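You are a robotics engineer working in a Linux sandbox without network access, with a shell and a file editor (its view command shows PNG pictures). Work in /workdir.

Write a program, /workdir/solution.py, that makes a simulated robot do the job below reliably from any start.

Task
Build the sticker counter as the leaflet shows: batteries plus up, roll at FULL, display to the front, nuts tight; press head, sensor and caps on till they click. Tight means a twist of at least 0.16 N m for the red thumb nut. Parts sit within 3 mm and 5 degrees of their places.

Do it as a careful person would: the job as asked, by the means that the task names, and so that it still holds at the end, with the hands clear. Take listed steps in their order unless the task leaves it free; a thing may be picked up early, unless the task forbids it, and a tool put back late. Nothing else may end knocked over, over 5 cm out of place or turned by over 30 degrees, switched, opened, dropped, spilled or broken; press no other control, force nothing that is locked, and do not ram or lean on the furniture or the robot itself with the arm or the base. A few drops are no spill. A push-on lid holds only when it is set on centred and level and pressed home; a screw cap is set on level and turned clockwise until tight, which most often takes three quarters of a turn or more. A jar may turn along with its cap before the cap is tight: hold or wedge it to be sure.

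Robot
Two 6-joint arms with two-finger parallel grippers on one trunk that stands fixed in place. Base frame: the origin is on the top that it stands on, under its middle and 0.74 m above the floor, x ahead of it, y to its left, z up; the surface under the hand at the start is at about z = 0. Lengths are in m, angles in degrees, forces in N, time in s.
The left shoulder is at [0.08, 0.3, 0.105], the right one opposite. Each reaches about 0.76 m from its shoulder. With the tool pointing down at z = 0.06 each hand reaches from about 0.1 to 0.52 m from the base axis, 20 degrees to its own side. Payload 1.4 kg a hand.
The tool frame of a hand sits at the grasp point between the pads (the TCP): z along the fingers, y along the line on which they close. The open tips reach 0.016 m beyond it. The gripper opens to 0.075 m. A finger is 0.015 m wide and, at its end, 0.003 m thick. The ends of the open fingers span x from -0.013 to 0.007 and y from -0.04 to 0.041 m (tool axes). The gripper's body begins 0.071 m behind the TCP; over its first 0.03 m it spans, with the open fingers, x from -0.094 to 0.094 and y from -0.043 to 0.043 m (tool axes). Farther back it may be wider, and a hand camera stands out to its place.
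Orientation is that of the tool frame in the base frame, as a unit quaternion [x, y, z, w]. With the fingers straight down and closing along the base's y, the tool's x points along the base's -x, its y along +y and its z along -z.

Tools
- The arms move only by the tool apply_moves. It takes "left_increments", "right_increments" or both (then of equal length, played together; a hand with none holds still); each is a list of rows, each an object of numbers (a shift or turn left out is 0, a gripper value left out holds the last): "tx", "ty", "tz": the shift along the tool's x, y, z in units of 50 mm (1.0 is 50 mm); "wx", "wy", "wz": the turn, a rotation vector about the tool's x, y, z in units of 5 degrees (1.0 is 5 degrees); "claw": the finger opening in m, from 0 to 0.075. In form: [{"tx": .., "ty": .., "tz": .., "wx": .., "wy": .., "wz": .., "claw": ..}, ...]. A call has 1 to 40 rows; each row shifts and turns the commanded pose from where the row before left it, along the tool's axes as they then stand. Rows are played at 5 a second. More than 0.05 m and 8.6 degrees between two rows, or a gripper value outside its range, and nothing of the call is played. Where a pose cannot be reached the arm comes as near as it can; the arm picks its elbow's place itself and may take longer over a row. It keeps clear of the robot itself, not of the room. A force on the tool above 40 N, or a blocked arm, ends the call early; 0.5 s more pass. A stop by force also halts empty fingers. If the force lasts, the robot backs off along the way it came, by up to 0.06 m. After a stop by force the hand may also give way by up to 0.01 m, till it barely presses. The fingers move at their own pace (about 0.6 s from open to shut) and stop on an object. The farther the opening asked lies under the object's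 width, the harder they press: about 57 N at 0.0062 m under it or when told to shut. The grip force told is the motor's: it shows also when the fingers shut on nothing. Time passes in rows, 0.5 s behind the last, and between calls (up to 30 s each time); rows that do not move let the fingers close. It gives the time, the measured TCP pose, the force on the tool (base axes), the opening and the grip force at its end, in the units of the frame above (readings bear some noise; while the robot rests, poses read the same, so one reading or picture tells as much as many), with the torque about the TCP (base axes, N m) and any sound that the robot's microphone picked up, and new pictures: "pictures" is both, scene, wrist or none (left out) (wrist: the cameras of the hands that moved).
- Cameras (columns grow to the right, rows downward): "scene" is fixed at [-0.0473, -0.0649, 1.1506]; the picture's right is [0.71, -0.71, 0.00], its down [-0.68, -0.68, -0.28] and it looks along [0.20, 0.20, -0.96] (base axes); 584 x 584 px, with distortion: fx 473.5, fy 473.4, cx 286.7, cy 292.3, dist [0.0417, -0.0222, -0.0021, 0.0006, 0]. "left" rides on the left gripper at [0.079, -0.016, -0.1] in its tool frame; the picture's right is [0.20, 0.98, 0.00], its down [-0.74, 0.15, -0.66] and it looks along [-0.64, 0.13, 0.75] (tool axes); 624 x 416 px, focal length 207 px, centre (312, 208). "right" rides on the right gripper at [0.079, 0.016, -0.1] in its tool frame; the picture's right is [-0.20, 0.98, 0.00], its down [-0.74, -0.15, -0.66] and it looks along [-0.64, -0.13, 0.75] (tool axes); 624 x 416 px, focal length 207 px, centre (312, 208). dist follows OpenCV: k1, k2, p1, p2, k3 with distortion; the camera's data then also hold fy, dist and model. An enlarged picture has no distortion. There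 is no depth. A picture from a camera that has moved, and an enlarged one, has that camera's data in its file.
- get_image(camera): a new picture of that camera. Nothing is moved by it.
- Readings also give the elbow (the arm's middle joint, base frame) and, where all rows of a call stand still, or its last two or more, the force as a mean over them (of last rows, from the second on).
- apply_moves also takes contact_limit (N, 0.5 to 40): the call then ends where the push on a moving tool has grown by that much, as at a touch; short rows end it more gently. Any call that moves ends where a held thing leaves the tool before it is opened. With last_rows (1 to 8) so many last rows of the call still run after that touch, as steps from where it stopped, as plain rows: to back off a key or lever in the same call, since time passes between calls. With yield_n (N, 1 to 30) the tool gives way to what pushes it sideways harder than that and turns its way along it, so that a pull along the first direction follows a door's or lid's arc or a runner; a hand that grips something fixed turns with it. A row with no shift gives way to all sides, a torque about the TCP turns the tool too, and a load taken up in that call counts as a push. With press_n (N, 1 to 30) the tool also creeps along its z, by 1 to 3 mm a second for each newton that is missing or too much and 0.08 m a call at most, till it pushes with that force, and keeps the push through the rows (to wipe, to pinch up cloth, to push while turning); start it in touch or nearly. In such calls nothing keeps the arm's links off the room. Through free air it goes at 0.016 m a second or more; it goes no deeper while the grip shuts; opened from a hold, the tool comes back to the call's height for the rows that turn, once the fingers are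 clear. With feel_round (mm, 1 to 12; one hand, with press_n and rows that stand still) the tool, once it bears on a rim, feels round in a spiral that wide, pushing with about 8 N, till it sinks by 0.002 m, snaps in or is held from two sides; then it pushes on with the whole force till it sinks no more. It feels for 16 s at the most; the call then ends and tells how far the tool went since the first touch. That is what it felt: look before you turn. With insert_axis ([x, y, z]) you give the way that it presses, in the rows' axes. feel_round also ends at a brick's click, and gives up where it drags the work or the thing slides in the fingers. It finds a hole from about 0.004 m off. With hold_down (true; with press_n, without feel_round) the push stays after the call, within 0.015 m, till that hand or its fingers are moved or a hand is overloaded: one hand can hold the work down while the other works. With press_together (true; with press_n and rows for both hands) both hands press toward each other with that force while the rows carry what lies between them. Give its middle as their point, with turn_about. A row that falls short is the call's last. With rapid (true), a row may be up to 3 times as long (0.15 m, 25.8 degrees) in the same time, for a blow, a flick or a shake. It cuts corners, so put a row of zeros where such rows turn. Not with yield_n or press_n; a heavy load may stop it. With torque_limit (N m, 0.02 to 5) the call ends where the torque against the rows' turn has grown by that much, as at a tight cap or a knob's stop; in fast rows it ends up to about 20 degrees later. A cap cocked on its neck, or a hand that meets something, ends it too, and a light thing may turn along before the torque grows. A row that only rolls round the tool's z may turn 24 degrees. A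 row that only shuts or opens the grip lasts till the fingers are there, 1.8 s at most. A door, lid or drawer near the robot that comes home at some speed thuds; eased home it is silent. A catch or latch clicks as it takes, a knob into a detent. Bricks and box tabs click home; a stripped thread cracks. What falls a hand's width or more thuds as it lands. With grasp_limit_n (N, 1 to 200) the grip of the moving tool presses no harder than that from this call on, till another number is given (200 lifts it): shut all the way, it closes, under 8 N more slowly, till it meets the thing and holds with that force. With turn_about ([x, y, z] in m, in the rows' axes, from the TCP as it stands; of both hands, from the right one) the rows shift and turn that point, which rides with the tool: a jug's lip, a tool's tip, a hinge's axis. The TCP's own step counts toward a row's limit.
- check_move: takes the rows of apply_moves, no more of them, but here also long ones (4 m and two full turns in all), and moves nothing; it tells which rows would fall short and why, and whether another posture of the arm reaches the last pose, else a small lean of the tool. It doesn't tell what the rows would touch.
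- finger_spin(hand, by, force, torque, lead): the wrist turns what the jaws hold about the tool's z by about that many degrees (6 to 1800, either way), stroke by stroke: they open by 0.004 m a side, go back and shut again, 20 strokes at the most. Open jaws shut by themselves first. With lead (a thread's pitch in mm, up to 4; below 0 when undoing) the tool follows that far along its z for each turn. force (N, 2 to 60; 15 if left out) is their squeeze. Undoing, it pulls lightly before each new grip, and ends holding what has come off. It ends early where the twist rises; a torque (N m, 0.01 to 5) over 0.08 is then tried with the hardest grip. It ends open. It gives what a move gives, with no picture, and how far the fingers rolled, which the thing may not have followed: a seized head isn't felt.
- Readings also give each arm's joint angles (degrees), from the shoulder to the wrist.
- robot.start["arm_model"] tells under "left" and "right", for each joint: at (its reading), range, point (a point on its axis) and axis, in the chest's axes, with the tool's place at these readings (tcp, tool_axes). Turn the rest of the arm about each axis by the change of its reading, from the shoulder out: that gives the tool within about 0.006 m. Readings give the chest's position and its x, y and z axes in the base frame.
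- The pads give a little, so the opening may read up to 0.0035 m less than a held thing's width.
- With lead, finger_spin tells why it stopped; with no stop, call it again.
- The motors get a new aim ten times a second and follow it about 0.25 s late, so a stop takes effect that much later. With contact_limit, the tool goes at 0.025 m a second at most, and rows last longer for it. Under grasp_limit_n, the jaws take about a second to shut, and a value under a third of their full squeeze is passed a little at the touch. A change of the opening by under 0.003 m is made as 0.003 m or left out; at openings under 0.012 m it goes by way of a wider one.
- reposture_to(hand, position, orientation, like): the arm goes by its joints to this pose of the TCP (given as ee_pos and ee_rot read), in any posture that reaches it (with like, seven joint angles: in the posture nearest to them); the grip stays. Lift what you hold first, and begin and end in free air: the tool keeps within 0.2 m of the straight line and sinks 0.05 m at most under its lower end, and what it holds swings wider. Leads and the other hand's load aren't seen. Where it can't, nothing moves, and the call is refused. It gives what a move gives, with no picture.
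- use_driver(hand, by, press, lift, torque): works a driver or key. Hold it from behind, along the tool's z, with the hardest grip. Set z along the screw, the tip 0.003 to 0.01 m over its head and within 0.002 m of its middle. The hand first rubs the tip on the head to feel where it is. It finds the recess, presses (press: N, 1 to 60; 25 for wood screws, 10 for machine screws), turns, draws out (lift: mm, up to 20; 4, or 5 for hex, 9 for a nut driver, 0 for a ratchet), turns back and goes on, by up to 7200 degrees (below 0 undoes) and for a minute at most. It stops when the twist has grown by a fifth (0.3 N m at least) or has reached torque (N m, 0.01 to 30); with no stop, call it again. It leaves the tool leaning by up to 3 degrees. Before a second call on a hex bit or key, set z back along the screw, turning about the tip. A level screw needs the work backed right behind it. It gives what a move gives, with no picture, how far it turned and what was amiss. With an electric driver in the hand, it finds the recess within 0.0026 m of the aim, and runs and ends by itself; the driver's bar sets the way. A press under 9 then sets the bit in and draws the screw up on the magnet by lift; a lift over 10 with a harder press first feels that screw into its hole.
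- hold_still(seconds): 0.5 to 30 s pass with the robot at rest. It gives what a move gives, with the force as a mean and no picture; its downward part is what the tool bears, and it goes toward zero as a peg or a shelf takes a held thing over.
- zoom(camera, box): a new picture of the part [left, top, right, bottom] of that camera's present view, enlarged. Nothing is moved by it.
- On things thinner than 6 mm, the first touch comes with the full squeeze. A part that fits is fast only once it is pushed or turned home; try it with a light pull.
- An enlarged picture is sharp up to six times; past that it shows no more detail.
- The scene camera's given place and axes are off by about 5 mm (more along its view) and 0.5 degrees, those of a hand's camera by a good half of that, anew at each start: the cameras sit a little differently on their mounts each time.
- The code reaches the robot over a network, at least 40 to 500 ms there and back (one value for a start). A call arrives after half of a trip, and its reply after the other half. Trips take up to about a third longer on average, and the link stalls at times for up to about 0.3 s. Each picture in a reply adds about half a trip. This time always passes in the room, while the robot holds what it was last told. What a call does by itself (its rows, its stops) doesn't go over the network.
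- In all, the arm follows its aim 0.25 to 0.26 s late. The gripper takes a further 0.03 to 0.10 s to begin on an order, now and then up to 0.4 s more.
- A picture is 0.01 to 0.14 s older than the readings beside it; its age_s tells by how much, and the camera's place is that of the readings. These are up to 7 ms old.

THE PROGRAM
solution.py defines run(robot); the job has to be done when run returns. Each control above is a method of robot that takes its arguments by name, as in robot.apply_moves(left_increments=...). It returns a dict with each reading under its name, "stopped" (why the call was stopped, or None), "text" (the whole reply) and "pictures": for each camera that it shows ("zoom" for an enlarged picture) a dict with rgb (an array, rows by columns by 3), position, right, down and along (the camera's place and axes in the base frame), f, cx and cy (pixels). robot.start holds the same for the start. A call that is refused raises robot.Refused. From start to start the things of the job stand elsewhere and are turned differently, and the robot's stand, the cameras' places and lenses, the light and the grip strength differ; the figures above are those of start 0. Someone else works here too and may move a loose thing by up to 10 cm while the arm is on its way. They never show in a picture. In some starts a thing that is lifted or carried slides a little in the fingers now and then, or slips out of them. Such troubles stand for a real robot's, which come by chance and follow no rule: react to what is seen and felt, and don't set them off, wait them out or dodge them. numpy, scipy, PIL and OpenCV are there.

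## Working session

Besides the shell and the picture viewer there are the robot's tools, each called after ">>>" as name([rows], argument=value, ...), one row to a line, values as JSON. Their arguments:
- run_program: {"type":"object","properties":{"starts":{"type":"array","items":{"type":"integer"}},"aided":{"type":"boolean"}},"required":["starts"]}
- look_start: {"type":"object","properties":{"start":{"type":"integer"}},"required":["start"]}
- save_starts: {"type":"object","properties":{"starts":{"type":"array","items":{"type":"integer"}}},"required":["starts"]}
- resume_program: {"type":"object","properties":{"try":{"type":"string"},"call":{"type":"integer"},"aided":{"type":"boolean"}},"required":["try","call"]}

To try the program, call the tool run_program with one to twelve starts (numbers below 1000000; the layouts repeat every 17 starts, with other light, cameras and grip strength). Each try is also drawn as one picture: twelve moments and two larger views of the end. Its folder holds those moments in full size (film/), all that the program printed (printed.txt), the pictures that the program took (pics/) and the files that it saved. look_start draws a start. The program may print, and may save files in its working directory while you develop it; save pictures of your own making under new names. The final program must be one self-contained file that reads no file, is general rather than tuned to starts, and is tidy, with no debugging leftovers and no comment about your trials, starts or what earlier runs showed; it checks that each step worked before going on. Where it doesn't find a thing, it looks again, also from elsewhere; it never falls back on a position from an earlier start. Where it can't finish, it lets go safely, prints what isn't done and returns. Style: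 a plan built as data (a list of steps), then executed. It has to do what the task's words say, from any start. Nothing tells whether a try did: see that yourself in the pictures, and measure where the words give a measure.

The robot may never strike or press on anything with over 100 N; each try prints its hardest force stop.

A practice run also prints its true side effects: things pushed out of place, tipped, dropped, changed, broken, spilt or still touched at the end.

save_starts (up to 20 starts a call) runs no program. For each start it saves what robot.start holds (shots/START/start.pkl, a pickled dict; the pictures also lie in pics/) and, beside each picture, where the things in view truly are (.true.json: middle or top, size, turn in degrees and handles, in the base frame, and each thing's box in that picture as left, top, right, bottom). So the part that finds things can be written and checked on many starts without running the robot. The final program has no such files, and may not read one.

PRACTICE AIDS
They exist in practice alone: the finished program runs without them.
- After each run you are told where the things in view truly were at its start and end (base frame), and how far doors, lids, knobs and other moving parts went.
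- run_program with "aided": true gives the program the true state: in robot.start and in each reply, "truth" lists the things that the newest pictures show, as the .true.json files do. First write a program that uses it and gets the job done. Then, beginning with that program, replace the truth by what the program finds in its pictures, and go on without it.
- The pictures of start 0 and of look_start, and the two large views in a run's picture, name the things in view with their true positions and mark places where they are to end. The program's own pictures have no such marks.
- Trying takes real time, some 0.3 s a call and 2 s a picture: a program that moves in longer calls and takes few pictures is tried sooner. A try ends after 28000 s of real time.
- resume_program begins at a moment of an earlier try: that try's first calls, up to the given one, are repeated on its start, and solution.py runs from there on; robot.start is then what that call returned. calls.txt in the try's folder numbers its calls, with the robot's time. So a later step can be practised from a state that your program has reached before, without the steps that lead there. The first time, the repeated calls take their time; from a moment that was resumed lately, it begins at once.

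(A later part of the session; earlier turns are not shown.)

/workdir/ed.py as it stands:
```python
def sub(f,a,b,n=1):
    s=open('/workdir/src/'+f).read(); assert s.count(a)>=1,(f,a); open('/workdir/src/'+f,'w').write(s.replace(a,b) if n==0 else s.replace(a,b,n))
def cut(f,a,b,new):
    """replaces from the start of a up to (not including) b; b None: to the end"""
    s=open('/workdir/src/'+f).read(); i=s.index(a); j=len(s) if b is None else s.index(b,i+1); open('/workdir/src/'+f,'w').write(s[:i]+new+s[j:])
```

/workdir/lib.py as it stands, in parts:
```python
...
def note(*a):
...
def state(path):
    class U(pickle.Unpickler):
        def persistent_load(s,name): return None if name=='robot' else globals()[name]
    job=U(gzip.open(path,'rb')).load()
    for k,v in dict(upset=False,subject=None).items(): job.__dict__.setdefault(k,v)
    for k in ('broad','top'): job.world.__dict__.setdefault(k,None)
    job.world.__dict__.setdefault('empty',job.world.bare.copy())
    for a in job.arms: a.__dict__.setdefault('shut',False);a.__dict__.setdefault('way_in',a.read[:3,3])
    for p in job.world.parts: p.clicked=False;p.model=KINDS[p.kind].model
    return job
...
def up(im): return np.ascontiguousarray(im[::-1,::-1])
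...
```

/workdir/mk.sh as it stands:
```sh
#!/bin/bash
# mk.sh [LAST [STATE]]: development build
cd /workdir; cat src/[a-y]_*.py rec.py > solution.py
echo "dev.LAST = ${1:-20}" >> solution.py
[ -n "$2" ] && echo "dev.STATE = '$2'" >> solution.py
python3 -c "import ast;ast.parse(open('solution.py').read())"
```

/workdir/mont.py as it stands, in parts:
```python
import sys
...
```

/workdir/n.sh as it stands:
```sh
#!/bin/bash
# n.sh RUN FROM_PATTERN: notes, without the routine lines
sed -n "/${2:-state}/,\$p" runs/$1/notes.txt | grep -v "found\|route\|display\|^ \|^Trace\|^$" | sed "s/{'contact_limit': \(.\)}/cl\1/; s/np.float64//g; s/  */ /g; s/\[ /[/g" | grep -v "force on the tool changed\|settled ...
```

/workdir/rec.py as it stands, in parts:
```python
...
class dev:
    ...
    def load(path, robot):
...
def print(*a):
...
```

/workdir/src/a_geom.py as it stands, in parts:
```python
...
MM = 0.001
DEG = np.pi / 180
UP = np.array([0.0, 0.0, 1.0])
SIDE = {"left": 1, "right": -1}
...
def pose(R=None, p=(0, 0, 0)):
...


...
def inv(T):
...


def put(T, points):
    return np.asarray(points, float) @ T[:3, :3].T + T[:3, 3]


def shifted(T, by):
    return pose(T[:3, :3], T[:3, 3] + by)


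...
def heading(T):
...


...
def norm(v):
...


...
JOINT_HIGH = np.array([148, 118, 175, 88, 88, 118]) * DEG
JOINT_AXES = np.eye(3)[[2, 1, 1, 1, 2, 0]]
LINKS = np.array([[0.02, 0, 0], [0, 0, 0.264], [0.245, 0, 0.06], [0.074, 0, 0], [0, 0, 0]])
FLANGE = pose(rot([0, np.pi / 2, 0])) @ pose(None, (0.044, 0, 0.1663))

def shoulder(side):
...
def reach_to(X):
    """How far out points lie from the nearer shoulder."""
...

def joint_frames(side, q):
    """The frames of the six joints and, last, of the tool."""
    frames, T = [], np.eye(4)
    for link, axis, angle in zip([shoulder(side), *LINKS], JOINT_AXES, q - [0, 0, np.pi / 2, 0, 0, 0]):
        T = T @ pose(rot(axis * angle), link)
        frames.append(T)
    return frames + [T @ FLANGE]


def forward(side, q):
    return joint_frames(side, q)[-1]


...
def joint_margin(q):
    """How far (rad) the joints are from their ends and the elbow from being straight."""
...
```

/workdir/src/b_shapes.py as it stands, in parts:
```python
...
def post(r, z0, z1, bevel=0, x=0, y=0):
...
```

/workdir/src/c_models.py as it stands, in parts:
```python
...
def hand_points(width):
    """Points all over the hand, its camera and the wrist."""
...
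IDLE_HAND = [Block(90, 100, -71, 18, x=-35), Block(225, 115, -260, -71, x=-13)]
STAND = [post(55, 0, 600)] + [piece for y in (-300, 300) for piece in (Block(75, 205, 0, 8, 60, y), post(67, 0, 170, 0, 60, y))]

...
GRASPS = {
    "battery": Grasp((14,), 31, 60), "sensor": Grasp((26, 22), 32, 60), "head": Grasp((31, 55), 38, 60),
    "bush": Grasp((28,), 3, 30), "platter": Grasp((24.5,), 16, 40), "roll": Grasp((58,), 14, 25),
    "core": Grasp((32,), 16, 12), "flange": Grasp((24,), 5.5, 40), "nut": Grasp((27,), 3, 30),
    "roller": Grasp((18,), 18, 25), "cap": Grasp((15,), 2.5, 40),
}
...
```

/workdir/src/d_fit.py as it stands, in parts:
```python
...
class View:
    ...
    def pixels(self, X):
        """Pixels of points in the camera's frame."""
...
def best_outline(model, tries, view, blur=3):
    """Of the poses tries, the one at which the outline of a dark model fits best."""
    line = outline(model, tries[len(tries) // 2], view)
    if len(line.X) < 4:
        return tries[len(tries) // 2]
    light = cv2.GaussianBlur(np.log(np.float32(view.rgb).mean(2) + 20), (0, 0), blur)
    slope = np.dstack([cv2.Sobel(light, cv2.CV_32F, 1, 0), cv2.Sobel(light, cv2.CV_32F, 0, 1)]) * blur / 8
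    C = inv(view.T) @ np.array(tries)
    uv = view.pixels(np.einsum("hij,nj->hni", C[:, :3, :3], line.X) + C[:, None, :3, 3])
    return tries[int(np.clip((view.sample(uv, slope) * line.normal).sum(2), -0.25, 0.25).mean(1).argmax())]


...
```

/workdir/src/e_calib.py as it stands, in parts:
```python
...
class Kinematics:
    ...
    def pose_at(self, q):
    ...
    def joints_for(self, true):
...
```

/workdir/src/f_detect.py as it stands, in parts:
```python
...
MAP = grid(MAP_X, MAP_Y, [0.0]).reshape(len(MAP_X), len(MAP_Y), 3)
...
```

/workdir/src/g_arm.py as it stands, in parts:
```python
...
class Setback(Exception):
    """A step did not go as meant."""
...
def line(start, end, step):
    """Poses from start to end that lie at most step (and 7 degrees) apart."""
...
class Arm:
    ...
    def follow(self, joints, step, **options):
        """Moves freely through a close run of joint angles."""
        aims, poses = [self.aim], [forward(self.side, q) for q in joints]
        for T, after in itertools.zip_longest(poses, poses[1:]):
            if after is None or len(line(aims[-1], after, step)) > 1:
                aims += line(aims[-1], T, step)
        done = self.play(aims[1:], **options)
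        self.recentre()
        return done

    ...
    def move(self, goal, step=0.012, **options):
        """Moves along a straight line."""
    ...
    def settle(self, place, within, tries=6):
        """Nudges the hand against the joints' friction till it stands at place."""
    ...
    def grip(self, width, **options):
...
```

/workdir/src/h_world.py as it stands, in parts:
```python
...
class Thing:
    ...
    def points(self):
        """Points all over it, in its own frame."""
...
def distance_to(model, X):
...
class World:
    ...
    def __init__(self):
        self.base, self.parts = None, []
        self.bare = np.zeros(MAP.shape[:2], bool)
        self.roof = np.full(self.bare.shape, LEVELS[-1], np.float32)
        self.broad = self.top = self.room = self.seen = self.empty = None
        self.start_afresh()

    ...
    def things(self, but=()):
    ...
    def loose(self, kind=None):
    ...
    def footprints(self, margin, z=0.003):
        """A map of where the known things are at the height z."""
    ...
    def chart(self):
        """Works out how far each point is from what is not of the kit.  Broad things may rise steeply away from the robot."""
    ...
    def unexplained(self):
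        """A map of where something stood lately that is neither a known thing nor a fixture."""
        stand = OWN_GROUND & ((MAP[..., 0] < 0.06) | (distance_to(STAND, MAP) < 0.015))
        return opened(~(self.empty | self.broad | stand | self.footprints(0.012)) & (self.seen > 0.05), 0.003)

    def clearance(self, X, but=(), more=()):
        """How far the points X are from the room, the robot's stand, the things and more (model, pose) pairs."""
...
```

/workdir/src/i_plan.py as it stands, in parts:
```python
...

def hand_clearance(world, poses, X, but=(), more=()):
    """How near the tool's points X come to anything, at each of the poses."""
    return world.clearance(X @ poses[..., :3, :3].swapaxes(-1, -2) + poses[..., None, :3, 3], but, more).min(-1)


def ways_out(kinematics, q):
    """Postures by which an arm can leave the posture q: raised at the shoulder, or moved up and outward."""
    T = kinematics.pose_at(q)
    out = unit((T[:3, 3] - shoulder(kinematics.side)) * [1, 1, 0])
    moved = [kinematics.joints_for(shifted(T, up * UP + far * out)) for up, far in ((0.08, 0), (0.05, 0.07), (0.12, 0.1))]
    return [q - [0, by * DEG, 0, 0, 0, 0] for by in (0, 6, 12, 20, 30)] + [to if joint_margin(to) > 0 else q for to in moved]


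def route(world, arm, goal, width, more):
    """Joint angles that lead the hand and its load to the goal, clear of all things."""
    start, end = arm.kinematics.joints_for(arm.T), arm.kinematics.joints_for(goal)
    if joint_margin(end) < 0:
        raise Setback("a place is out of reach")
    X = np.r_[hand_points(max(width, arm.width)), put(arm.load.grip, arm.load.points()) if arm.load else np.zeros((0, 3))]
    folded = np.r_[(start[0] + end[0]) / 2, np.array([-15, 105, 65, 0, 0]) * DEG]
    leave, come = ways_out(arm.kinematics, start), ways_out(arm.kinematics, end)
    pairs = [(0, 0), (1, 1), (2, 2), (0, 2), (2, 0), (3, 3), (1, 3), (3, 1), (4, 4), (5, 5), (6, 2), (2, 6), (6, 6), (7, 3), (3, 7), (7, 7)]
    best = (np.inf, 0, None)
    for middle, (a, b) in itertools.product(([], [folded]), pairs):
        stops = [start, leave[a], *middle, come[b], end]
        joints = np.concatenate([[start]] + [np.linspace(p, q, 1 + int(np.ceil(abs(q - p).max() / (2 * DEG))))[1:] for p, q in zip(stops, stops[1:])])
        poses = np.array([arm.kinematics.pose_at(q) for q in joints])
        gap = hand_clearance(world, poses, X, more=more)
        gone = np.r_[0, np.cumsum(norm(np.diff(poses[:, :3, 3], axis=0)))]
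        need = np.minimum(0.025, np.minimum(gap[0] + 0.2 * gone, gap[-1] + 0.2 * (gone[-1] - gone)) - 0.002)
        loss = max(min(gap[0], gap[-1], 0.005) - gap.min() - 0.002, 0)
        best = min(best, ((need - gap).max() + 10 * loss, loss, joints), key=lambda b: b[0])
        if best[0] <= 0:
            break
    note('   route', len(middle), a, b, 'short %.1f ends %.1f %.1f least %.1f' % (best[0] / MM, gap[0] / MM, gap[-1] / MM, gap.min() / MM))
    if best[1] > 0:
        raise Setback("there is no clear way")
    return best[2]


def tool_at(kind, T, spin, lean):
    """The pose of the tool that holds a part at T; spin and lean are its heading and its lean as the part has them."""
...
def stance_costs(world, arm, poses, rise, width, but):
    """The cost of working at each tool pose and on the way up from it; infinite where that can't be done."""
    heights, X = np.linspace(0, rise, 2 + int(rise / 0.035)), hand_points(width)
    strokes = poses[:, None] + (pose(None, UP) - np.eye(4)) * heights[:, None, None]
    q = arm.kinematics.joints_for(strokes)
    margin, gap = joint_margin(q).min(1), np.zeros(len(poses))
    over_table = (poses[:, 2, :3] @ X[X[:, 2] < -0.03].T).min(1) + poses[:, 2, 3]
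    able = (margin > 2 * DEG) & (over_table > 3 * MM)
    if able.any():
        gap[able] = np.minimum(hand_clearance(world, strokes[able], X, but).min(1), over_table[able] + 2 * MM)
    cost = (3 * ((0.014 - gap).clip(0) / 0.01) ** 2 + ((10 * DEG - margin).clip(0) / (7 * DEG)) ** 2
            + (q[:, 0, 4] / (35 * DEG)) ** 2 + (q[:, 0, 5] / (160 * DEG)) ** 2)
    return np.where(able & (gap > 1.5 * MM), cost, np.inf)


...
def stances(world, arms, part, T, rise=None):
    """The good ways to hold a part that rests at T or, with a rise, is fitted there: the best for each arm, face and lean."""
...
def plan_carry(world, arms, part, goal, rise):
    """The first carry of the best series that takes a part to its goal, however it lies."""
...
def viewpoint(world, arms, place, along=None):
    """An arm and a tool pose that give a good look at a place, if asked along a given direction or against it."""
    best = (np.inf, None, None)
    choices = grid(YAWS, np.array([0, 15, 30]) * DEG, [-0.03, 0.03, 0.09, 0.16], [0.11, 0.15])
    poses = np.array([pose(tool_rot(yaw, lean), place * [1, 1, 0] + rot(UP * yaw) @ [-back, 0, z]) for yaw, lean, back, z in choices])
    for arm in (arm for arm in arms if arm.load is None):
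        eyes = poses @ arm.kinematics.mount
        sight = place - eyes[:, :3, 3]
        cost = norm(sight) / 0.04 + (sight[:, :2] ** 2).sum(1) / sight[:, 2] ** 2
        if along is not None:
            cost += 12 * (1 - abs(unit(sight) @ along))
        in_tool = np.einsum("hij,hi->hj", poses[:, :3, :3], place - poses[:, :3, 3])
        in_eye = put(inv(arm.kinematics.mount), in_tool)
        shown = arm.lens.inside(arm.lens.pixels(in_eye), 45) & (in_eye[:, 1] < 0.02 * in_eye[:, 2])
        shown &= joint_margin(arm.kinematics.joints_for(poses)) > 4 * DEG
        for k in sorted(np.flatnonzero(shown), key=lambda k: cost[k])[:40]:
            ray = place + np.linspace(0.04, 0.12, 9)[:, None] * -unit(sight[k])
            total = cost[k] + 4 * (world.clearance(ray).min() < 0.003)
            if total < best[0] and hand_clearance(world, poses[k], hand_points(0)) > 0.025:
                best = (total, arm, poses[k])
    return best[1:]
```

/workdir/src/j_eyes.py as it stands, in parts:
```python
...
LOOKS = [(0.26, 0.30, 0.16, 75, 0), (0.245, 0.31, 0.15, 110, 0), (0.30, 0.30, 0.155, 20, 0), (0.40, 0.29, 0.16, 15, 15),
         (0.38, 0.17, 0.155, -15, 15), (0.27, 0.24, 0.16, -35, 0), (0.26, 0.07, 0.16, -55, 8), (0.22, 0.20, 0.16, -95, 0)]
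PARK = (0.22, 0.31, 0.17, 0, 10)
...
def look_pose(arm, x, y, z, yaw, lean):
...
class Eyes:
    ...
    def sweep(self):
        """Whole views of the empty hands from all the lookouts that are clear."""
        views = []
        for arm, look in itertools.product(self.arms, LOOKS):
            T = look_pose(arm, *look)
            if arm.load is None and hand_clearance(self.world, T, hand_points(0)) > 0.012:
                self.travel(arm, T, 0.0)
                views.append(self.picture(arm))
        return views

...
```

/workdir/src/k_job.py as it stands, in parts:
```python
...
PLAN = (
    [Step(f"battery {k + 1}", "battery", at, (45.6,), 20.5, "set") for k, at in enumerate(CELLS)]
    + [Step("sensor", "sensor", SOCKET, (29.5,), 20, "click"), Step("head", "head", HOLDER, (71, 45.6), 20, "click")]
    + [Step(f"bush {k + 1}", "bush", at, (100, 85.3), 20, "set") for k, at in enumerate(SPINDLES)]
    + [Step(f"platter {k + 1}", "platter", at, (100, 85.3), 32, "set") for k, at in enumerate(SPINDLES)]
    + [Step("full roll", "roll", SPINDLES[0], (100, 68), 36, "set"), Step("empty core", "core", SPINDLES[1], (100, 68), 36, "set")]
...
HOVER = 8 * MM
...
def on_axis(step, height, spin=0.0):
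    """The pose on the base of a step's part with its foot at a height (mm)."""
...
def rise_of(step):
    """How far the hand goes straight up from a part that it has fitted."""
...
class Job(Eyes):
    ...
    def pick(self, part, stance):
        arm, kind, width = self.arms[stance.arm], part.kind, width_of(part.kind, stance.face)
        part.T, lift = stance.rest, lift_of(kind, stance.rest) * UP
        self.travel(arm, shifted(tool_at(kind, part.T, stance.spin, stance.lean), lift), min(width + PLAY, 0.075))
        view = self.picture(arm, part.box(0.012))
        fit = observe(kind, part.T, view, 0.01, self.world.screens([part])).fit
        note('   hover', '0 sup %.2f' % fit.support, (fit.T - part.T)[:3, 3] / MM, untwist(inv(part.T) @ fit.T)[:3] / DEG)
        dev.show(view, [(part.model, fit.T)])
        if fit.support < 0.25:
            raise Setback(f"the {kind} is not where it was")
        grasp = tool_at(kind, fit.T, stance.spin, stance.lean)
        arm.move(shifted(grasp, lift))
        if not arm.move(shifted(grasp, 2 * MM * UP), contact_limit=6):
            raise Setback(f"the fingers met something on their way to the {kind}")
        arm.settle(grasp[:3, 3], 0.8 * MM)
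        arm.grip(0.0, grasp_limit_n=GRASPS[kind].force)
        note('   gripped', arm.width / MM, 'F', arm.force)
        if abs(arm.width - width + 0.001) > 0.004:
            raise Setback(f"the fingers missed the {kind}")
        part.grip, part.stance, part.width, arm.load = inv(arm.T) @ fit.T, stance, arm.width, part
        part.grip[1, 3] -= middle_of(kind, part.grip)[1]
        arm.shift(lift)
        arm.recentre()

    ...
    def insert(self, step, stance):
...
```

```bash
cd /workdir && python3 - <<'E'
from ed import *
sub('a_geom.py','''JOINT_AXES = np.eye(3)[[2, 1, 1, 1, 2, 0]]
''','''JOINT_AXES = np.eye(3)[[2, 1, 1, 1, 2, 0]]
JOINT_RATES = [np.pad(np.cross(np.eye(3), axis), (0, 1)) for axis in JOINT_AXES]
''')
cut('a_geom.py','def joint_frames','def forward','''def joint_frames(side, q):
    """The frames of the six joints and, last, of the tool, for joint angles q[..., 6]."""
    frames, T = [], np.eye(4)
    angles = np.moveaxis(q - [0, 0, np.pi / 2, 0, 0, 0], -1, 0)[..., None, None]
    for link, K, angle in zip([shoulder(side), *LINKS], JOINT_RATES, angles):
        T = T @ (pose(None, link) + np.sin(angle) * K + (1 - np.cos(angle)) * (K @ K))
        frames.append(T)
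    return frames + [T @ FLANGE]


''')
sub('a_geom.py','''    return np.asarray(points, float) @ T[:3, :3].T + T[:3, 3]
''','''    return np.asarray(points, float) @ T[:3, :3].T + T[:3, 3]


def put_each(poses, points):
    return points @ poses[..., :3, :3].swapaxes(-1, -2) + poses[..., None, :3, 3]
''')
sub('a_geom.py','''    return pose(T[:3, :3], T[:3, 3] + by)''','''    return pose(None, by) @ T''')
open('src/a_geom.py','a').write('''

def shoulder_gap(side, q):
    """How far the hand's camera and body are from where the robot holds them off its own shoulder."""
    X = put_each(forward(side, q), np.array([[94, -21 * SIDE[side], -76], [-22, 0, -62]]) * MM) - shoulder(side)
    return (np.hypot(norm(X[..., :2]), (X[..., 2] - 8 * MM).clip(0)) - np.array([69, 118]) * MM).min(-1)
''')
sub('c_models.py','post(67, 0, 170, 0, 60, y)','post(30, 0, 150, 0, 60, y)')
sub('h_world.py',"(distance_to(STAND, MAP) < 0.015))","(distance_to(STAND, MAP) < 0.015) | (reach_to(MAP) < 0.075))")
sub('h_world.py',"        self.base, self.parts = None, []\n","        self.base, self.parts = None, []\n        self.awkward = []  # poses of the tool in which a grasp failed\n")
sub('d_fit.py','''    C = inv(view.T) @ np.array(tries)
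    uv = view.pixels(np.einsum("hij,nj->hni", C[:, :3, :3], line.X) + C[:, None, :3, 3])
''','''    uv = view.pixels(put_each(inv(view.T) @ np.array(tries), line.X))
''')
cut('i_plan.py','def hand_clearance','def ways_out','''def hand_clearance(world, arm, q, X, but=(), more=()):
    """How near the tool's points X come to anything, in each of the arm's postures q."""
    gap = world.clearance(put_each(arm.kinematics.pose_at(q), X), but, more).min(-1)
    return np.minimum(gap, shoulder_gap(arm.side, q))


def can_stand(world, arm, T, gap):
    q = arm.kinematics.joints_for(T)
    return joint_margin(q) > 0 and hand_clearance(world, arm, q, hand_points(0)) > gap


''')
sub('i_plan.py','''        poses = np.array([arm.kinematics.pose_at(q) for q in joints])
        gap = hand_clearance(world, poses, X, more=more)
        gone = np.r_[0, np.cumsum(norm(np.diff(poses[:, :3, 3], axis=0)))]
''','''        gap = hand_clearance(world, arm, joints, X, more=more)
        gone = np.r_[0, np.cumsum(norm(np.diff(forward(arm.side, joints)[:, :3, 3], axis=0)))]
''')
sub('i_plan.py','''    strokes = poses[:, None] + (pose(None, UP) - np.eye(4)) * heights[:, None, None]
    q = arm.kinematics.joints_for(strokes)
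''','''    q = arm.kinematics.joints_for(np.stack([shifted(poses, height * UP) for height in heights], 1))
''')
sub('i_plan.py','hand_clearance(world, strokes[able], X, but)','hand_clearance(world, arm, q[able], X, but)')
sub('i_plan.py','''(q[:, 0, 5] / (160 * DEG)) ** 2)
''','''(q[:, 0, 5] / (160 * DEG)) ** 2
            + sum(6 * np.exp(-(((poses - T) / [0.6, 0.6, 0.6, 0.03]) ** 2).sum((1, 2))) for T in world.awkward))
''')
sub('i_plan.py','hand_clearance(world, poses[k], hand_points(0)) > 0.025','can_stand(world, arm, poses[k], 0.025)')
sub('j_eyes.py','hand_clearance(self.world, T, hand_points(0)) > 0.012','can_stand(self.world, arm, T, 0.012)')
sub('g_arm.py','[self.aim], [forward(self.side, q) for q in joints]','[self.aim], forward(self.side, joints)')
cut('k_job.py','        arm.move(shifted(grasp, lift))','        part.grip, part.stance','''        self.world.awkward.append(grasp)
        arm.move(shifted(grasp, lift))
        if not arm.move(shifted(grasp, 2 * MM * UP), contact_limit=6) or norm((arm.T - grasp)[:3, 3]) > 0.012:
            raise Setback(f"the fingers did not get to the {kind}")
        arm.settle(grasp[:3, 3], 0.8 * MM)
        arm.grip(0.0, grasp_limit_n=GRASPS[kind].force)
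        note('   gripped', arm.width / MM, 'F', arm.force)
        if abs(arm.width - width + 0.001) > 0.004:
            raise Setback(f"the fingers missed the {kind}")
        self.world.awkward.pop()
''')
s=open('lib.py').read().replace("for k in ('broad','top')","job.world.__dict__.setdefault('awkward',[])\n    for k in ('broad','top')");open('lib.py','w').write(s)
E
cat > t.py <<'E'
from lib import *
job=state('runs/017_start18/state00.pkl');w=job.world;w.chart()
b=min(w.loose('bush'),key=lambda p:abs(p.T[1,3]-.33))
for s in stances(w,job.arms,b,b.T): print(s.cost,s.arm,(s.spin+heading(b.T))/DEG,s.lean/DEG)
for a in job.arms:
    for l in LOOKS+[PARK]: print('%.0f'%(shoulder_gap(a.side,a.kinematics.joints_for(look_pose(a,*l)))/MM),end=' ')
print()
import time;t=time.time()
step=PLAN[5];plan_carry(w,job.arms,b,w.base.T@on_axis(step,step.seat),rise_of(step));print(time.time()-t)
E
python3 t.py
```

```text
2.334549436591948 0 75.0000211965636 -15.000000000000009
3.079290779779976 0 45.00002119656359 -24.999999999999996
1.6681328982898322 0 45.00002119656359 -31.000000000000004
3.893862228906689 0 -59.999978803436406 -35.00000000000001
2.598164235441011 1 90.0000211965636 47.0
115 87 133 193 188 104 159 111 58 114 86 134 195 190 102 160 111 57 
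   direct 7.8 5 27
   chosen 7.8 left f0 75 -15 left f0 150 -15 [367.49  41.55  20.  ] [0. 0. 1.]
7.403710126876831
```

```bash
cd /workdir && ./mk.sh && cp -r src old/src_019
```

```text
(no output)
```

>>> run_program(starts=[0,3,18,24])

```text
start 0: the program ran to its end; ended at 2153 s after 954 calls; force stops 0; side effects: none; picture: runs/019_start0/film.png
truly, at the start (base frame, m): sticker counter base middle [0.335, 0.12, 0.05], turned -90.0 degrees; brass thrust bush middle [0.496, 0.342, 0.006], turned 122.0 degrees; orange reel platter middle [0.211, 0.354, 0.018], turned 152.0 degrees; clear top flange middle [0.143, -0.033, 0.008], turned -82.0 degrees; brass thrust bush middle [0.125, 0.504, 0.006], turned -61.0 degrees; orange reel platter middle [0.162, 0.14, 0.018], turned 57.0 degrees; clear top flange middle [0.422, -0.355, 0.008], turned 110.0 degrees; full sticker roll middle [0.414, 0.369, 0.017], turned 142.0 degrees; empty card core middle [0.313, 0.314, 0.017], turned -179.0 degrees; white guide roller middle [0.49, -0.158, 0.018], turned 141.0 degrees; white guide roller middle [0.398, -0.116, 0.018], turned 159.0 degrees; white guide roller middle [0.474, 0.012, 0.018], turned -135.0 degrees; green battery middle [0.334, -0.259, 0.025], turned -14.0 degrees; green battery middle [0.497, -0.091, 0.025], turned 116.0 degrees; red thumb nut middle [0.449, 0.221, 0.007], turned -154.0 degrees; red thumb nut middle [0.46, 0.141, 0.007], turned 175.0 degrees
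truly, at the end (base frame, m): sticker counter base middle [0.335, 0.12, 0.05], turned -90.0 degrees; orange reel platter middle [0.357, 0.205, 0.05], turned 92.0 degrees; clear top flange middle [0.357, 0.205, 0.078], turned 23.0 degrees; orange reel platter middle [0.357, 0.035, 0.05], turned 57.0 degrees; clear top flange middle [0.357, 0.035, 0.078], turned 5.0 degrees; full sticker roll middle [0.357, 0.205, 0.053], turned 128.0 degrees; empty card core middle [0.357, 0.036, 0.053], turned 151.0 degrees; white guide roller middle [0.285, 0.004, 0.052], turned -144.0 degrees; white guide roller middle [0.281, 0.062, 0.052], turned -171.0 degrees; white guide roller middle [0.281, 0.182, 0.052], turned 46.0 degrees; red thumb nut middle [0.357, 0.205, 0.093], turned -133.0 degrees; red thumb nut middle [0.357, 0.035, 0.093], turned 178.0 degrees; black pin cap middle [0.281, 0.182, 0.076], turned -43.0 degrees; black pin cap middle [0.281, 0.062, 0.076], turned 162.0 degrees; black pin cap middle [0.285, 0.004, 0.076], turned 48.0 degrees; yellow fork sensor middle [0.281, 0.12, 0.047], turned 91.0 degrees
full roll: the roll slipped out of the fingers 319
empty core: the core slipped out of the fingers 366
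empty core: no core was found 457
ALL OK 954

start 3: the program ran to its end; ended at 1354 s after 718 calls; force stops 0; side effects: none; picture: runs/019_start3/film.png
truly, at the start (base frame, m): sticker counter base middle [0.335, 0.12, 0.05], turned -90.0 degrees; brass thrust bush middle [0.157, 0.252, 0.006], turned -165.0 degrees; orange reel platter middle [0.277, 0.502, 0.018], turned 143.0 degrees; clear top flange middle [0.192, -0.297, 0.008], turned 90.0 degrees; brass thrust bush middle [0.18, 0.439, 0.006], turned 34.0 degrees; orange reel platter middle [0.461, 0.341, 0.018], turned 179.0 degrees; clear top flange middle [0.47, -0.085, 0.008], turned -102.0 degrees; full sticker roll middle [0.4, 0.432, 0.017], turned 180.0 degrees; empty card core middle [0.338, 0.364, 0.017], turned -18.0 degrees; white guide roller middle [0.333, -0.114, 0.018], turned 69.0 degrees; white guide roller middle [0.129, -0.001, 0.018], turned -159.0 degrees; white guide roller middle [0.371, -0.285, 0.018], turned -37.0 degrees; green battery middle [0.376, -0.109, 0.025], turned 146.0 degrees; green battery middle [0.583, -0.138, 0.025], turned -105.0 degrees; red thumb nut middle [0.495, 0.23, 0.007], turned 171.0 degrees; red thumb nut middle [0.486, 0.097, 0.007], turned -100.0 degrees
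truly, at the end (base frame, m): sticker counter base middle [0.335, 0.12, 0.05], turned -90.0 degrees; orange reel platter middle [0.357, 0.205, 0.05], turned 113.0 degrees; clear top flange middle [0.357, 0.035, 0.078], turned 179.0 degrees; orange reel platter middle [0.357, 0.035, 0.05], turned 135.0 degrees; clear top flange middle [0.357, 0.205, 0.078], turned 17.0 degrees; full sticker roll middle [0.357, 0.206, 0.053], turned -180.0 degrees; empty card core middle [0.357, 0.036, 0.053], turned -79.0 degrees; white guide roller middle [0.281, 0.062, 0.052], turned 99.0 degrees; white guide roller middle [0.281, 0.182, 0.052], turned -144.0 degrees; white guide roller middle [0.285, 0.004, 0.052], turned -7.0 degrees; red thumb nut middle [0.357, 0.205, 0.093], turned -79.0 degrees; red thumb nut middle [0.357, 0.035, 0.093], turned -159.0 degrees; black pin cap middle [0.285, 0.004, 0.076], turned 95.0 degrees; black pin cap middle [0.281, 0.182, 0.076], turned 103.0 degrees; black pin cap middle [0.281, 0.062, 0.076], turned -15.0 degrees; yellow fork sensor middle [0.281, 0.12, 0.047], turned 90.0 degrees
battery 2: the right arm was stopped on its way 102
flange 1: the flange is not where it was 349
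ALL OK 718

start 18: the program ran to its end; ended at 1537 s after 762 calls; force stops 0; side effects: none; picture: runs/019_start18/film.png
truly, at the start (base frame, m): sticker counter base middle [0.344, 0.127, 0.05], turned -89.0 degrees; orange reel platter middle [0.302, 0.469, 0.018], turned 22.0 degrees; clear top flange middle [0.191, -0.028, 0.008], turned -24.0 degrees; brass thrust bush middle [0.089, 0.576, 0.006], turned 150.0 degrees; orange reel platter middle [0.292, 0.34, 0.018], turned 166.0 degrees; clear top flange middle [0.387, -0.101, 0.008], turned 169.0 degrees; full sticker roll middle [0.435, 0.487, 0.017], turned -32.0 degrees; empty card core middle [0.147, 0.418, 0.017], turned -91.0 degrees; white guide roller middle [0.218, 0.128, 0.018], turned 70.0 degrees; white guide roller middle [0.467, -0.097, 0.018], turned -28.0 degrees; white guide roller middle [0.148, -0.128, 0.018], turned -87.0 degrees; green battery middle [0.615, -0.138, 0.025], turned 146.0 degrees; green battery middle [0.111, -0.118, 0.025], turned 136.0 degrees; red thumb nut middle [0.465, 0.107, 0.007], turned -46.0 degrees; red thumb nut middle [0.46, 0.209, 0.007], turned -167.0 degrees; black pin cap middle [0.396, -0.305, 0.006], turned -28.0 degrees
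truly, at the end (base frame, m): sticker counter base middle [0.344, 0.127, 0.05], turned -89.0 degrees; orange reel platter middle [0.365, 0.212, 0.05], turned -22.0 degrees; clear top flange middle [0.365, 0.212, 0.078], turned 25.0 degrees; orange reel platter middle [0.367, 0.042, 0.05], turned 107.0 degrees; clear top flange middle [0.368, 0.043, 0.078], turned -85.0 degrees; full sticker roll middle [0.365, 0.212, 0.053], turned -31.0 degrees; empty card core middle [0.367, 0.043, 0.053], turned 127.0 degrees; white guide roller middle [0.289, 0.188, 0.052], turned 100.0 degrees; white guide roller middle [0.292, 0.068, 0.052], turned -26.0 degrees; white guide roller middle [0.296, 0.01, 0.052], turned -126.0 degrees; red thumb nut middle [0.368, 0.042, 0.093], turned -86.0 degrees; red thumb nut middle [0.365, 0.212, 0.093], turned -16.0 degrees; black pin cap middle [0.291, 0.068, 0.076], turned 33.0 degrees; black pin cap middle [0.296, 0.01, 0.076], turned 144.0 degrees; black pin cap middle [0.289, 0.188, 0.076], turned 52.0 degrees; yellow fork sensor middle [0.29, 0.126, 0.047], turned -89.0 degrees
empty core: the core slipped out of the fingers 330
ALL OK 762

start 24: the program ran to its end; ended at 657 s after 315 calls; force stops 0; side effects: none; picture: runs/019_start24/film.png
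truly, at the start (base frame, m): sticker counter base middle [0.229, -0.029, 0.05], turned 2.0 degrees; orange reel platter middle [0.125, 0.133, 0.018], turned 130.0 degrees; clear top flange middle [0.287, -0.205, 0.008], turned 175.0 degrees; brass thrust bush middle [0.284, 0.158, 0.006], turned -95.0 degrees; orange reel platter middle [0.422, 0.294, 0.018], turned -14.0 degrees; clear top flange middle [0.398, -0.191, 0.008], turned -176.0 degrees; full sticker roll middle [0.313, 0.355, 0.017], turned -64.0 degrees; empty card core middle [0.432, 0.041, 0.017], turned -127.0 degrees; white guide roller middle [0.179, -0.397, 0.018], turned 43.0 degrees; white guide roller middle [0.192, -0.263, 0.018], turned 71.0 degrees; white guide roller middle [0.47, -0.08, 0.018], turned 15.0 degrees; green battery middle [0.122, -0.136, 0.025], turned 99.0 degrees; green battery middle [0.496, -0.21, 0.025], turned -16.0 degrees; red thumb nut middle [0.416, 0.178, 0.007], turned 151.0 degrees; red thumb nut middle [0.469, 0.157, 0.007], turned 126.0 degrees; black pin cap middle [0.211, -0.201, 0.006], turned 139.0 degrees
truly, at the end (base frame, m): sticker counter base middle [0.229, -0.029, 0.05], turned 2.0 degrees; orange reel platter middle [0.214, -0.309, 0.03], turned 107.0 degrees; clear top flange middle [0.287, -0.205, 0.008], turned 175.0 degrees; orange reel platter middle [0.313, -0.004, 0.05], turned -72.0 degrees; clear top flange middle [0.398, -0.191, 0.008], turned -176.0 degrees; full sticker roll middle [0.144, -0.01, 0.049], turned 178.0 degrees; empty card core middle [0.313, -0.003, 0.053], turned -167.0 degrees; white guide roller middle [0.179, -0.397, 0.018], turned 43.0 degrees; white guide roller middle [0.192, -0.263, 0.018], turned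 71.0 degrees; white guide roller middle [0.47, -0.08, 0.018], turned 15.0 degrees; red thumb nut middle [0.416, 0.178, 0.007], turned 151.0 degrees; red thumb nut middle [0.469, 0.157, 0.007], turned 126.0 degrees; black pin cap middle [0.211, -0.201, 0.006], turned 139.0 degrees; black pin cap middle [0.209, -0.158, 0.006], turned 170.0 degrees; black pin cap middle [0.411, -0.453, 0.006], turned -117.0 degrees; yellow fork sensor middle [0.231, -0.083, 0.047], turned -179.0 degrees
platter 1: there is no clear way 213
platter 1: there is no clear way 214
platter 1: there is no clear way 214
platter 1: there is no clear way 214
platter 1: there is no clear way 214
platter 1: there is no clear way 214
platter 1: there is no clear way 214
leaving: there is no clear way 214
leaving: there is no clear way 214
leaving: there is no clear way 214
flange 1: the platter slipped out of the fingers 292
flange 1: the platter slipped out of the fingers 294
flange 1: the platter slipped out of the fingers 295
flange 1: the platter slipped out of the fingers 296
flange 1: the platter slipped out of the fingers 297
flange 1: the platter slipped out of the fingers 298
flange 1: the platter slipped out of the fingers 299
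leaving: the platter slipped out of the fingers 300
leaving: the platter slipped out of the fingers 301
leaving: the platter slipped out of the fingers 302
flange 2: the platter slipped out of the fingers 303
flange 2: the platter slipped out of the fingers 304
flange 2: the platter slipped out of the fingers 305
flange 2: the platter slipped out of the fingers 306
flange 2: the platter slipped out of the fingers 307
flange 2: the platter slipped out of the fingers 308
flange 2: the platter slipped out of the fingers 309
leaving: the platter slipped out of the fingers 310
leaving: the platter slipped out of the fingers 311
leaving: the platter slipped out of the fingers 312
leaving: the platter slipped out of the fingers 313
leaving: the platter slipped out of the fingers 314
leaving: the platter slipped out of the fingers 315
FAILED 315
```

```bash
cd /workdir; W=190 ./n.sh 019_start0 "FULL ROLL" | sed -n '1,/FLANGE 1/p' | head -120
```

```text
[310] FULL ROLL
[310] direct 0.2 14 17
[310] chosen 0.2 left f0 15 5 left f0 90 5 [358.2 202.8 36. ] [0. 0. 1.]
[312] hover 0 sup 0.75 [-0.4 0.2 -0.6] [0.4 0.3 0. ]
[317] gripped 56.4 F [-0.9 0.4 0.5]
[319] left {} stopped in row 3 (left hand): the held thing left the tool; the commanded pose is now the measured one F [0.8 0.8 0.1]
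[319] PRINT full roll: the roll slipped out of the fingers
[319] SETBACK the roll slipped out of the fingers [array([414.2, 348.7, 80.6])]
[321] look at [412.5 348.4 20. ] left
[324] look at [412.5 348.4 20. ] left
[327] look at [412.5 348.4 20. ] left
[330] look at [421.3 370.8 17. ] left
[333] inspect roll [421.3 370.8 17. ] 0.31 -> 0.79 sup 0.67 [-0.2 1. 0. ] [0. -0. 1.]
[333] direct 0.2 14 17
[333] chosen 0.2 left f0 15 5 left f0 90 5 [358.2 202.8 36. ] [0. 0. 1.]
[335] hover 0 sup 0.75 [-0.3 -1.5 -0.6] [0.4 0.4 0. ]
[340] gripped 56.4 F [-0.2 -0.4 -0.2]
[344] in hand sup 0.74 n 337 [-0.2 0. 0. -0.5 0.1 -0.3] 9
[344] base sup 0.65 n 779 [-0.2 -0.2 -0.1 -2.1 -1. -0.1]
[346] over 103.0 [-1.1 -0.4] tilt [0.4 0.2] F [-1.2 -0.1 -0.9] w 56.4
[350] in hand sup 0.77 n 337 [-0.1 0. 0. 0. 0. -0. ] 9
[350] base sup 0.67 n 712 [-0.1 -0.1 0.1 -2.3 -0.1 -0.1]
[351] over 69.5 [-0.5 -0.1] tilt [0.5 0.3] F [0.7 -0.3 0.6] w 56.4
[352] stopped at 38.4 [0.7 -0.9] tilt [0.2 0.1] F [-0.4 1. -0.4] w 56.4
[355] placed sup 0.81 n 266 col 0.40 [1. -1.4 0.4]
[355] EMPTY CORE
[355] direct 1.6 16 26
[355] chosen 1.6 left f0 15 10 left f0 45 10 [357.9 35.1 36. ] [0. 0. 1.]
[357] hover 0 sup 0.80 [1.4 0.3 -0.3] [0.3 0.2 0. ]
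[364] gripped 30.3 F [0.4 0.2 0.2]
[366] left {} stopped in row 4 (left hand): the held thing left the tool; the commanded pose is now the measured one F [-1.4 0.1 0.4]
[366] PRINT empty core: the core slipped out of the fingers
[366] SETBACK the core slipped out of the fingers [array([339.8, 290.2, 102.1])]
[367] look at [336.2 290.2 20. ] left
[370] look at [336.2 290.2 20. ] left
[373] look at [336.2 290.2 20. ] left
[376] look at [358.2 318. 16. ] left
[379] inspect core [358.2 318. 16. ] 0.46 -> 0.24 sup 0.20 [-0.3 -0.3 0. ] [0.9 0.5 0. ]
[379] look at [328.1 21.1 52. ] left
[382] inspect core [328.1 21.1 52. ] 0.22 -> 0.02 sup 0.12 [22.4 2.8 0. ] [-1. -0.2 -0. ]
[415] look at [358.2 318. 16. ] left
[419] inspect core [358.2 318. 16. ] 0.46 -> 0.21 sup 0.19 [-0.2 0.8 0. ] [0.9 0.5 0. ]
[419] look at [371.7 714.7 16. ] left
[422] inspect core [371.7 714.7 16. ] 0.19 -> 0.32 sup 0.30 [0. 9.4 0. ] [1. 0. -0.]
[422] look at [155. -452.5 20. ] None
[422] look at [205. -450. 20.] None
[422] look at [352.5 317.5 20. ] left
[425] look at [358.7 316.2 16. ] left
[428] inspect core [358.7 316.2 16. ] 0.49 -> 0.30 sup 0.24 [-0.5 1.3 0. ] [0.9 0.4 -0. ]
[428] look at [390. -445. 20.] None
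[428] look at [282.5 -172.5 20. ] right
[432] look at [366.3 -189.3 16. ] right
[435] inspect core [366.3 -189.3 16. ] 0.18 -> 0.20 sup 0.22 [-11.7 -7.5 0. ] [0.5 0.8 -0. ]
[435] look at [414.1 -191.5 16. ] right
[438] inspect core [414.1 -191.5 16. ] 0.17 -> 0.11 sup 0.13 [16.7 -6.8 0. ] [0.5 -0.9 0. ]
[438] look at [427.5 -175. 20. ] right
[441] look at [450. 720. 20.] left
[445] look at [338.5 727.2 16. ] left
[448] inspect core [338.5 727.2 16. ] 0.20 -> 0.29 sup 0.30 [9.3 0.3 0. ] [-1. -0.2 -0. ]
[448] look at [262.5 712.5 20. ] left
[451] look at [262.5 765. 20. ] left
[454] look at [447.5 770. 20. ] left
[459] look at [336.2 290.2 20. ] left
[462] look at [336.2 290.2 20. ] left
[465] look at [336.2 290.2 20. ] left
[468] look at [358.4 318.3 16. ] left
[471] inspect core [358.4 318.3 16. ] 0.46 -> 0.97 sup 0.80 [0.3 -0.9 0. ] [1. 0.3 -0. ]
[471] direct 17.4 22 26
[471] chosen 7.9 left f0 180 -43 left f0 75 -35 [280. 330. 0.] [0. 0. 1.]
[473] hover 0 sup 0.75 [1.4 0.3 -0.9] [-0.1 -0.6 -0. ]
[480] gripped 30 F [0.2 0.2 -0.3]
[483] in hand sup 0.34 n 241 [-0. 15.5 -0. 1.6 -0.2 2.3] 16
[484] down at 6.7 askew 7
[486] look at [280.1 324.1 17. ] left
[489] inspect core [280.1 324.1 17. ] 1.00 -> 0.93 sup 0.80 [-1.3 -7.5 -1. ] [-0.3 -1. 0. ]
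[489] direct inf 30 26
[489] chosen 7.8 left f0 360 55 left f0 15 47 [320. 370. 0.] [0. 0. 1.]
[491] hover 0 sup 0.83 [-0.7 0.2 -1.5] [0.1 -0.1 -0. ]
[497] gripped 29.7 F [-0.5 -0.6 -0.1]
[500] in hand sup 0.63 n 137 [-0. 0.1 0. -1.3 0.4 1.3] 9
[501] down at -0.2 askew 9
[503] look at [322.1 371.9 17. ] left
[506] inspect core [322.1 371.9 17. ] 1.00 -> 0.80 sup 0.80 [-4.1 -2.6 0. ] [0. 0. 1.]
[506] direct 1.6 16 26
[506] chosen 1.6 left f0 15 10 left f0 45 10 [357.9 35.1 36. ] [0. 0. 1.]
[508] hover 0 sup 0.76 [0.6 0.5 -0.6] [0.7 0.4 0. ]
[517] gripped 30 F [-0.1 -0.5 -1.1]
[521] in hand sup 0.64 n 237 [0.2 0.5 -0. -1. 0.3 0.5] 9
[521] base sup 0.61 n 656 [-0.2 -0.7 -0. 1.5 -0.3 0.3]
[522] over 101.3 [0.4 0. ] tilt [0.4 0.2] F [0.8 -1.4 1.3] w 30.0
[526] in hand sup 0.62 n 237 [0. 0.1 -0. 0. 0. -0.1] 9
[526] base sup 0.58 n 651 [-0.1 -0.8 0.1 1.5 0.5 0.6]
[526] over 69.7 [-0.3 0. ] tilt [0.5 0.2] F [1.1 -1.8 -0.1] w 30.0
[527] stopped at 34.7 [0.1 0.7] tilt [0.3 0.1] F [0. -0.6 1.7] w 30.3
[530] placed sup 0.75 n 269 col 0.79 [-0.1 -0.9 -1.3]
[530] FLANGE 1
```

```bash
cd /workdir && W=190 ./n.sh 019_start18 "EMPTY CORE" | sed -n '1,/FLANGE 1/p' | head -50; echo; grep -A70 "PLATTER 1" runs/019_start24/notes.txt | sed 's/  */ /g' | cut -c1-170 | head -24
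```

```text
[322] EMPTY CORE
[322] direct 1.6 16 26
[322] chosen 1.6 left f0 90 10 left f0 45 10 [367.4 41. 36. ] [0. 0. 1.]
[324] hover 0 sup 0.81 [-1. 0.7 1. ] [0.5 0.6 -0. ]
[328] gripped 30.6 F [1. 0.5 0.3]
[330] left {} stopped in row 5 (left hand): the held thing left the tool; the commanded pose is now the measured one F [1.1 -0.3 0.4]
[330] PRINT empty core: the core slipped out of the fingers
[330] SETBACK the core slipped out of the fingers [array([207. , 420.7, 69.6])]
[332] look at [206.7 420.2 20. ] left
[335] look at [206.7 420.2 20. ] left
[338] look at [206.7 420.2 20. ] left
[341] look at [159.2 431.6 17. ] left
[344] inspect core [159.2 431.6 17. ] 0.43 -> 0.78 sup 0.84 [-0.5 -1.4 0. ] [0. -0. 1.]
[344] direct 1.6 16 26
[344] chosen 1.6 left f0 75 10 left f0 45 10 [367.4 41. 36. ] [0. 0. 1.]
[346] hover 0 sup 0.81 [-0.2 1.6 1. ] [0.6 0.7 -0. ]
[350] gripped 30.6 F [-1.6 0.1 0.4]
[354] in hand sup 0.69 n 241 [0. 0.3 -0. -0.6 0.1 -0.1] 9
[354] base sup 0.65 n 586 [-0.4 -0.5 0.1 0.8 -0.3 0.7]
[355] over 101.5 [-0.1 -0.2] tilt [0.4 0. ] F [0.5 -0.8 0.2] w 30.6
[359] in hand sup 0.69 n 242 [0. -0. -0. 0. -0. -0.] 9
[359] base sup 0.65 n 609 [-0.1 -0.6 0.1 0.6 0.4 0.5]
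[365] over 70.5 [-0.5 -0.2] tilt [0.5 0.2] F [0.7 -0.1 1.1] w 30.6
[366] stopped at 36.0 [-0.2 0.3] tilt [0.1 -0.1] F [-0.5 1.1 -0.8] w 30.8
[369] placed sup 0.79 n 289 col 0.72 [-0.1 -0.6 -0.8]
[369] FLANGE 1

[206] PLATTER 1
[206] direct 0.2 32 22
[206] chosen 0.2 right f0 15 0 right f0 75 0 [142.9 -11.2 32. ] [0. 0. 1.]
[206] route 0 1 1 short -2.0 ends 17.1 40.0 least 17.1
[207] route 0 2 0 short -2.0 ends 40.0 17.5 least 17.5
[209] hover 0 sup 0.69 [-1.5 2.3 8.6] [ 1.2 0.2 -0. ]
[211] settled 0 [ 0.5 -0. -1.2] bias [0.3 0. 0.7]
[212] gripped 23 F [-0.6 -1.3 -0.5]
[213] route 1 7 7 short 188.9 ends 31.0 5.5 least -30.0
[213] PRINT platter 1: there is no clear way
[213] SETBACK there is no clear way [array([125.2, 136.7, 42.8])]
[213] state 31 cpu 92 mem 311
[214] route 1 7 7 short 97.8 ends 31.0 14.3 least -43.2
[214] PRINT platter 1: there is no clear way
[214] SETBACK there is no clear way [array([125.2, 136.7, 42.8])]
[214] state 32 cpu 109 mem 313
[214] route 1 7 7 short 97.8 ends 31.0 14.3 least -43.2
[214] PRINT platter 1: there is no clear way
[214] SETBACK there is no clear way [array([125.2, 136.7, 42.8])]
[214] state 33 cpu 124 mem 314
[214] route 1 7 7 short 97.8 ends 31.0 14.3 least -43.2
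[214] PRINT platter 1: there is no clear way
[214] SETBACK there is no clear way [array([125.2, 136.7, 42.8])]
[214] state 34 cpu 140 mem 314
```

```bash
cd /workdir && cat > t.py <<'E'
from lib import *
job=state('runs/019_start24/state31.pkl');w=job.world;w.chart()
arm=job.arms[1];part=arm.load;step=PLAN[6]
goal=w.base.T@on_axis(step,step.seat)
G=shifted(tool_at('platter',goal,75*DEG,0),(68*MM+HOVER)*UP)
k=arm.kinematics;q0,q1=k.joints_for(arm.T),k.joints_for(G)
print(q0/DEG,q1/DEG,job.arms[0].T[:3,3])
X=np.r_[hand_points(arm.width),put(part.grip,part.points())]
for a in (0,2,5,6):
    l,c=ways_out(k,q0)[a],ways_out(k,q1)[a]
    J=np.concatenate([np.linspace(p,q,8)[:-1] for p,q in ((q0,l),(l,c),(c,q1))])
    P=put_each(k.pose_at(J),X)
    print(a)
    for name,m,T in [('stand',STAND,np.eye(4)),('idle',IDLE_HAND,job.arms[0].T)]+[(t.kind,t.model,t.T) for t in w.things()]:
        g=distance_to(m,put(inv(T),P.reshape(-1,3))).reshape(len(J),-1).min(1)
        if g.min()<.008: print('  ',name,(g/MM).round().astype(int))
    print('   all',(hand_clearance(w,arm,J,X)/MM).round().astype(int))
import time;t=time.time();hand_clearance(w,arm,np.tile(J,(10,1)),X);print(len(X),(time.time()-t)/len(J)/10)
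m=np.dstack([(w.top/.42*255)]*3).astype(np.uint8);m[w.footprints(0.)]=(0,160,0);m[w.broad,2]=200
cv2.imwrite('v/a.png',cv2.resize(up(m),None,fx=1.5,fy=1.5))
E
python3 t.py; python3 - <<'E'
import sys;sys.path.insert(0,'/workdir')
from lib import *
for d,cs in (('019_start0',(319,366)),('019_start18',(330,)),('019_start3',(102,))):
    st,log=load('/workdir/runs/'+d,False)
    for c in cs:
        for i in range(c-3,c+1):
            n,kw,r=log[i]
            s='right' if 'right_increments' in kw else 'left'
            if n=='apply_moves': print(d,i+1,r['t'],len(kw[s+'_increments']),r[s+'_ee_pos'],r[s+'_width'],r[s+'_grip_force'],r.get('heard'),(r['stopped'] or '')[:110])
E
```

```text
[77.85 44.   53.75 78.06  0.59 61.08] [76.39 15.42 82.62 78.56  0.12 -1.91] [0.22 0.31 0.17]
0
   stand [ 31  31  31  31  31  31  31  31  13   7  -6 -11  11  27  32  32  32  32  32  32  32]
   base [55 55 55 55 55 55 55 55 45 46 36 15 -1  0  5  5  5  5  5  5  5]
   all [ 31  31  31  31  31  31  31  31  13   7  -6 -11  -1   0   5   5   5   5   5   5   5]
2
   stand [ 31  28  25  22  19  15  11   7  -5 -14 -27  -9  14  21  32  32  32  32  32  32  32]
   all [ 31  28  25  22  19  15  11   7  -5 -14 -27  -9  14  21  32  32  32  32  30  22  14]
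5
   stand [ 31  31  31  31  31  31  31  31  13   7  -6 -11  11  27  32  32  32  32  32  32  32]
   base [55 55 55 55 55 55 55 55 45 46 36 15 -1  0  5  5  5  5  5  5  5]
   all [ 31  31  31  31  31  31  31  31  13   7  -6 -11  -1   0   5   5   5   5   5   5   5]
6
   stand [ 31  31  31  31  31  31  31  31  13   7  -6 -11  11  27  32  32  32  32  32  32  32]
   base [55 55 55 55 55 55 55 55 45 46 36 15 -1  0  5  5  5  5  5  5  5]
   all [ 31  31  31  31  31  31  31  31  13   7  -6 -11  -1   0   5   5   5   5   5   5   5]
664 0.0018307810737973169
019_start0 317 633.8 3 [0.4113, 0.3694, 0.0296] 0.0564 21.4 None 
019_start0 318 635.0 3 [0.4134, 0.3692, 0.0614] 0.0564 21.9 None 
019_start0 319 636.4 16 [0.4102, 0.3473, 0.1101] 0.0405 0.0 None stopped in row 3 (left hand): the held thing left the tool; the commanded pose is now the measured one
019_start0 320 638.0 3 [0.4101, 0.3471, 0.11] 0.0666 0.0 None 
019_start0 364 717.9 3 [0.3109, 0.3146, 0.0308] 0.0303 7.8 None 
019_start0 365 719.1 3 [0.3098, 0.3148, 0.065] 0.0303 7.9 None 
019_start0 366 721.1 22 [0.3316, 0.2898, 0.1311] 0.0138 0.1 None stopped in row 4 (left hand): the held thing left the tool; the commanded pose is now the measured one
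019_start0 367 722.7 3 [0.3316, 0.2899, 0.131] 0.0399 0.1 None 
019_start18 328 632.3 3 [0.1444, 0.421, 0.0354] 0.0306 14.5 None 
019_start18 329 633.5 3 [0.1452, 0.4221, 0.0688] 0.0306 13.8 None 
019_start18 330 635.5 36 [0.2052, 0.4209, 0.104] 0.0131 0.0 None stopped in row 5 (left hand): the held thing left the tool; the commanded pose is now the measured one
019_start18 331 637.2 3 [0.205, 0.4209, 0.1042] 0.0403 0.0 None 
019_start3 100 197.0 3 [0.5806, -0.144, 0.0422] 0.0131 51.9 None 
019_start3 101 198.2 3 [0.5798, -0.1433, 0.0731] 0.0131 52.1 None 
019_start3 102 205.2 23 [0.1847, -0.0852, 0.0913] 0.0131 51.6 None stopped in row 23 (right hand): the arm was blocked; the commanded pose is now the measured one
019_start3 103 206.8 3 [0.2214, 0.3126, 0.1727] 0.0099 0.1 None 
```

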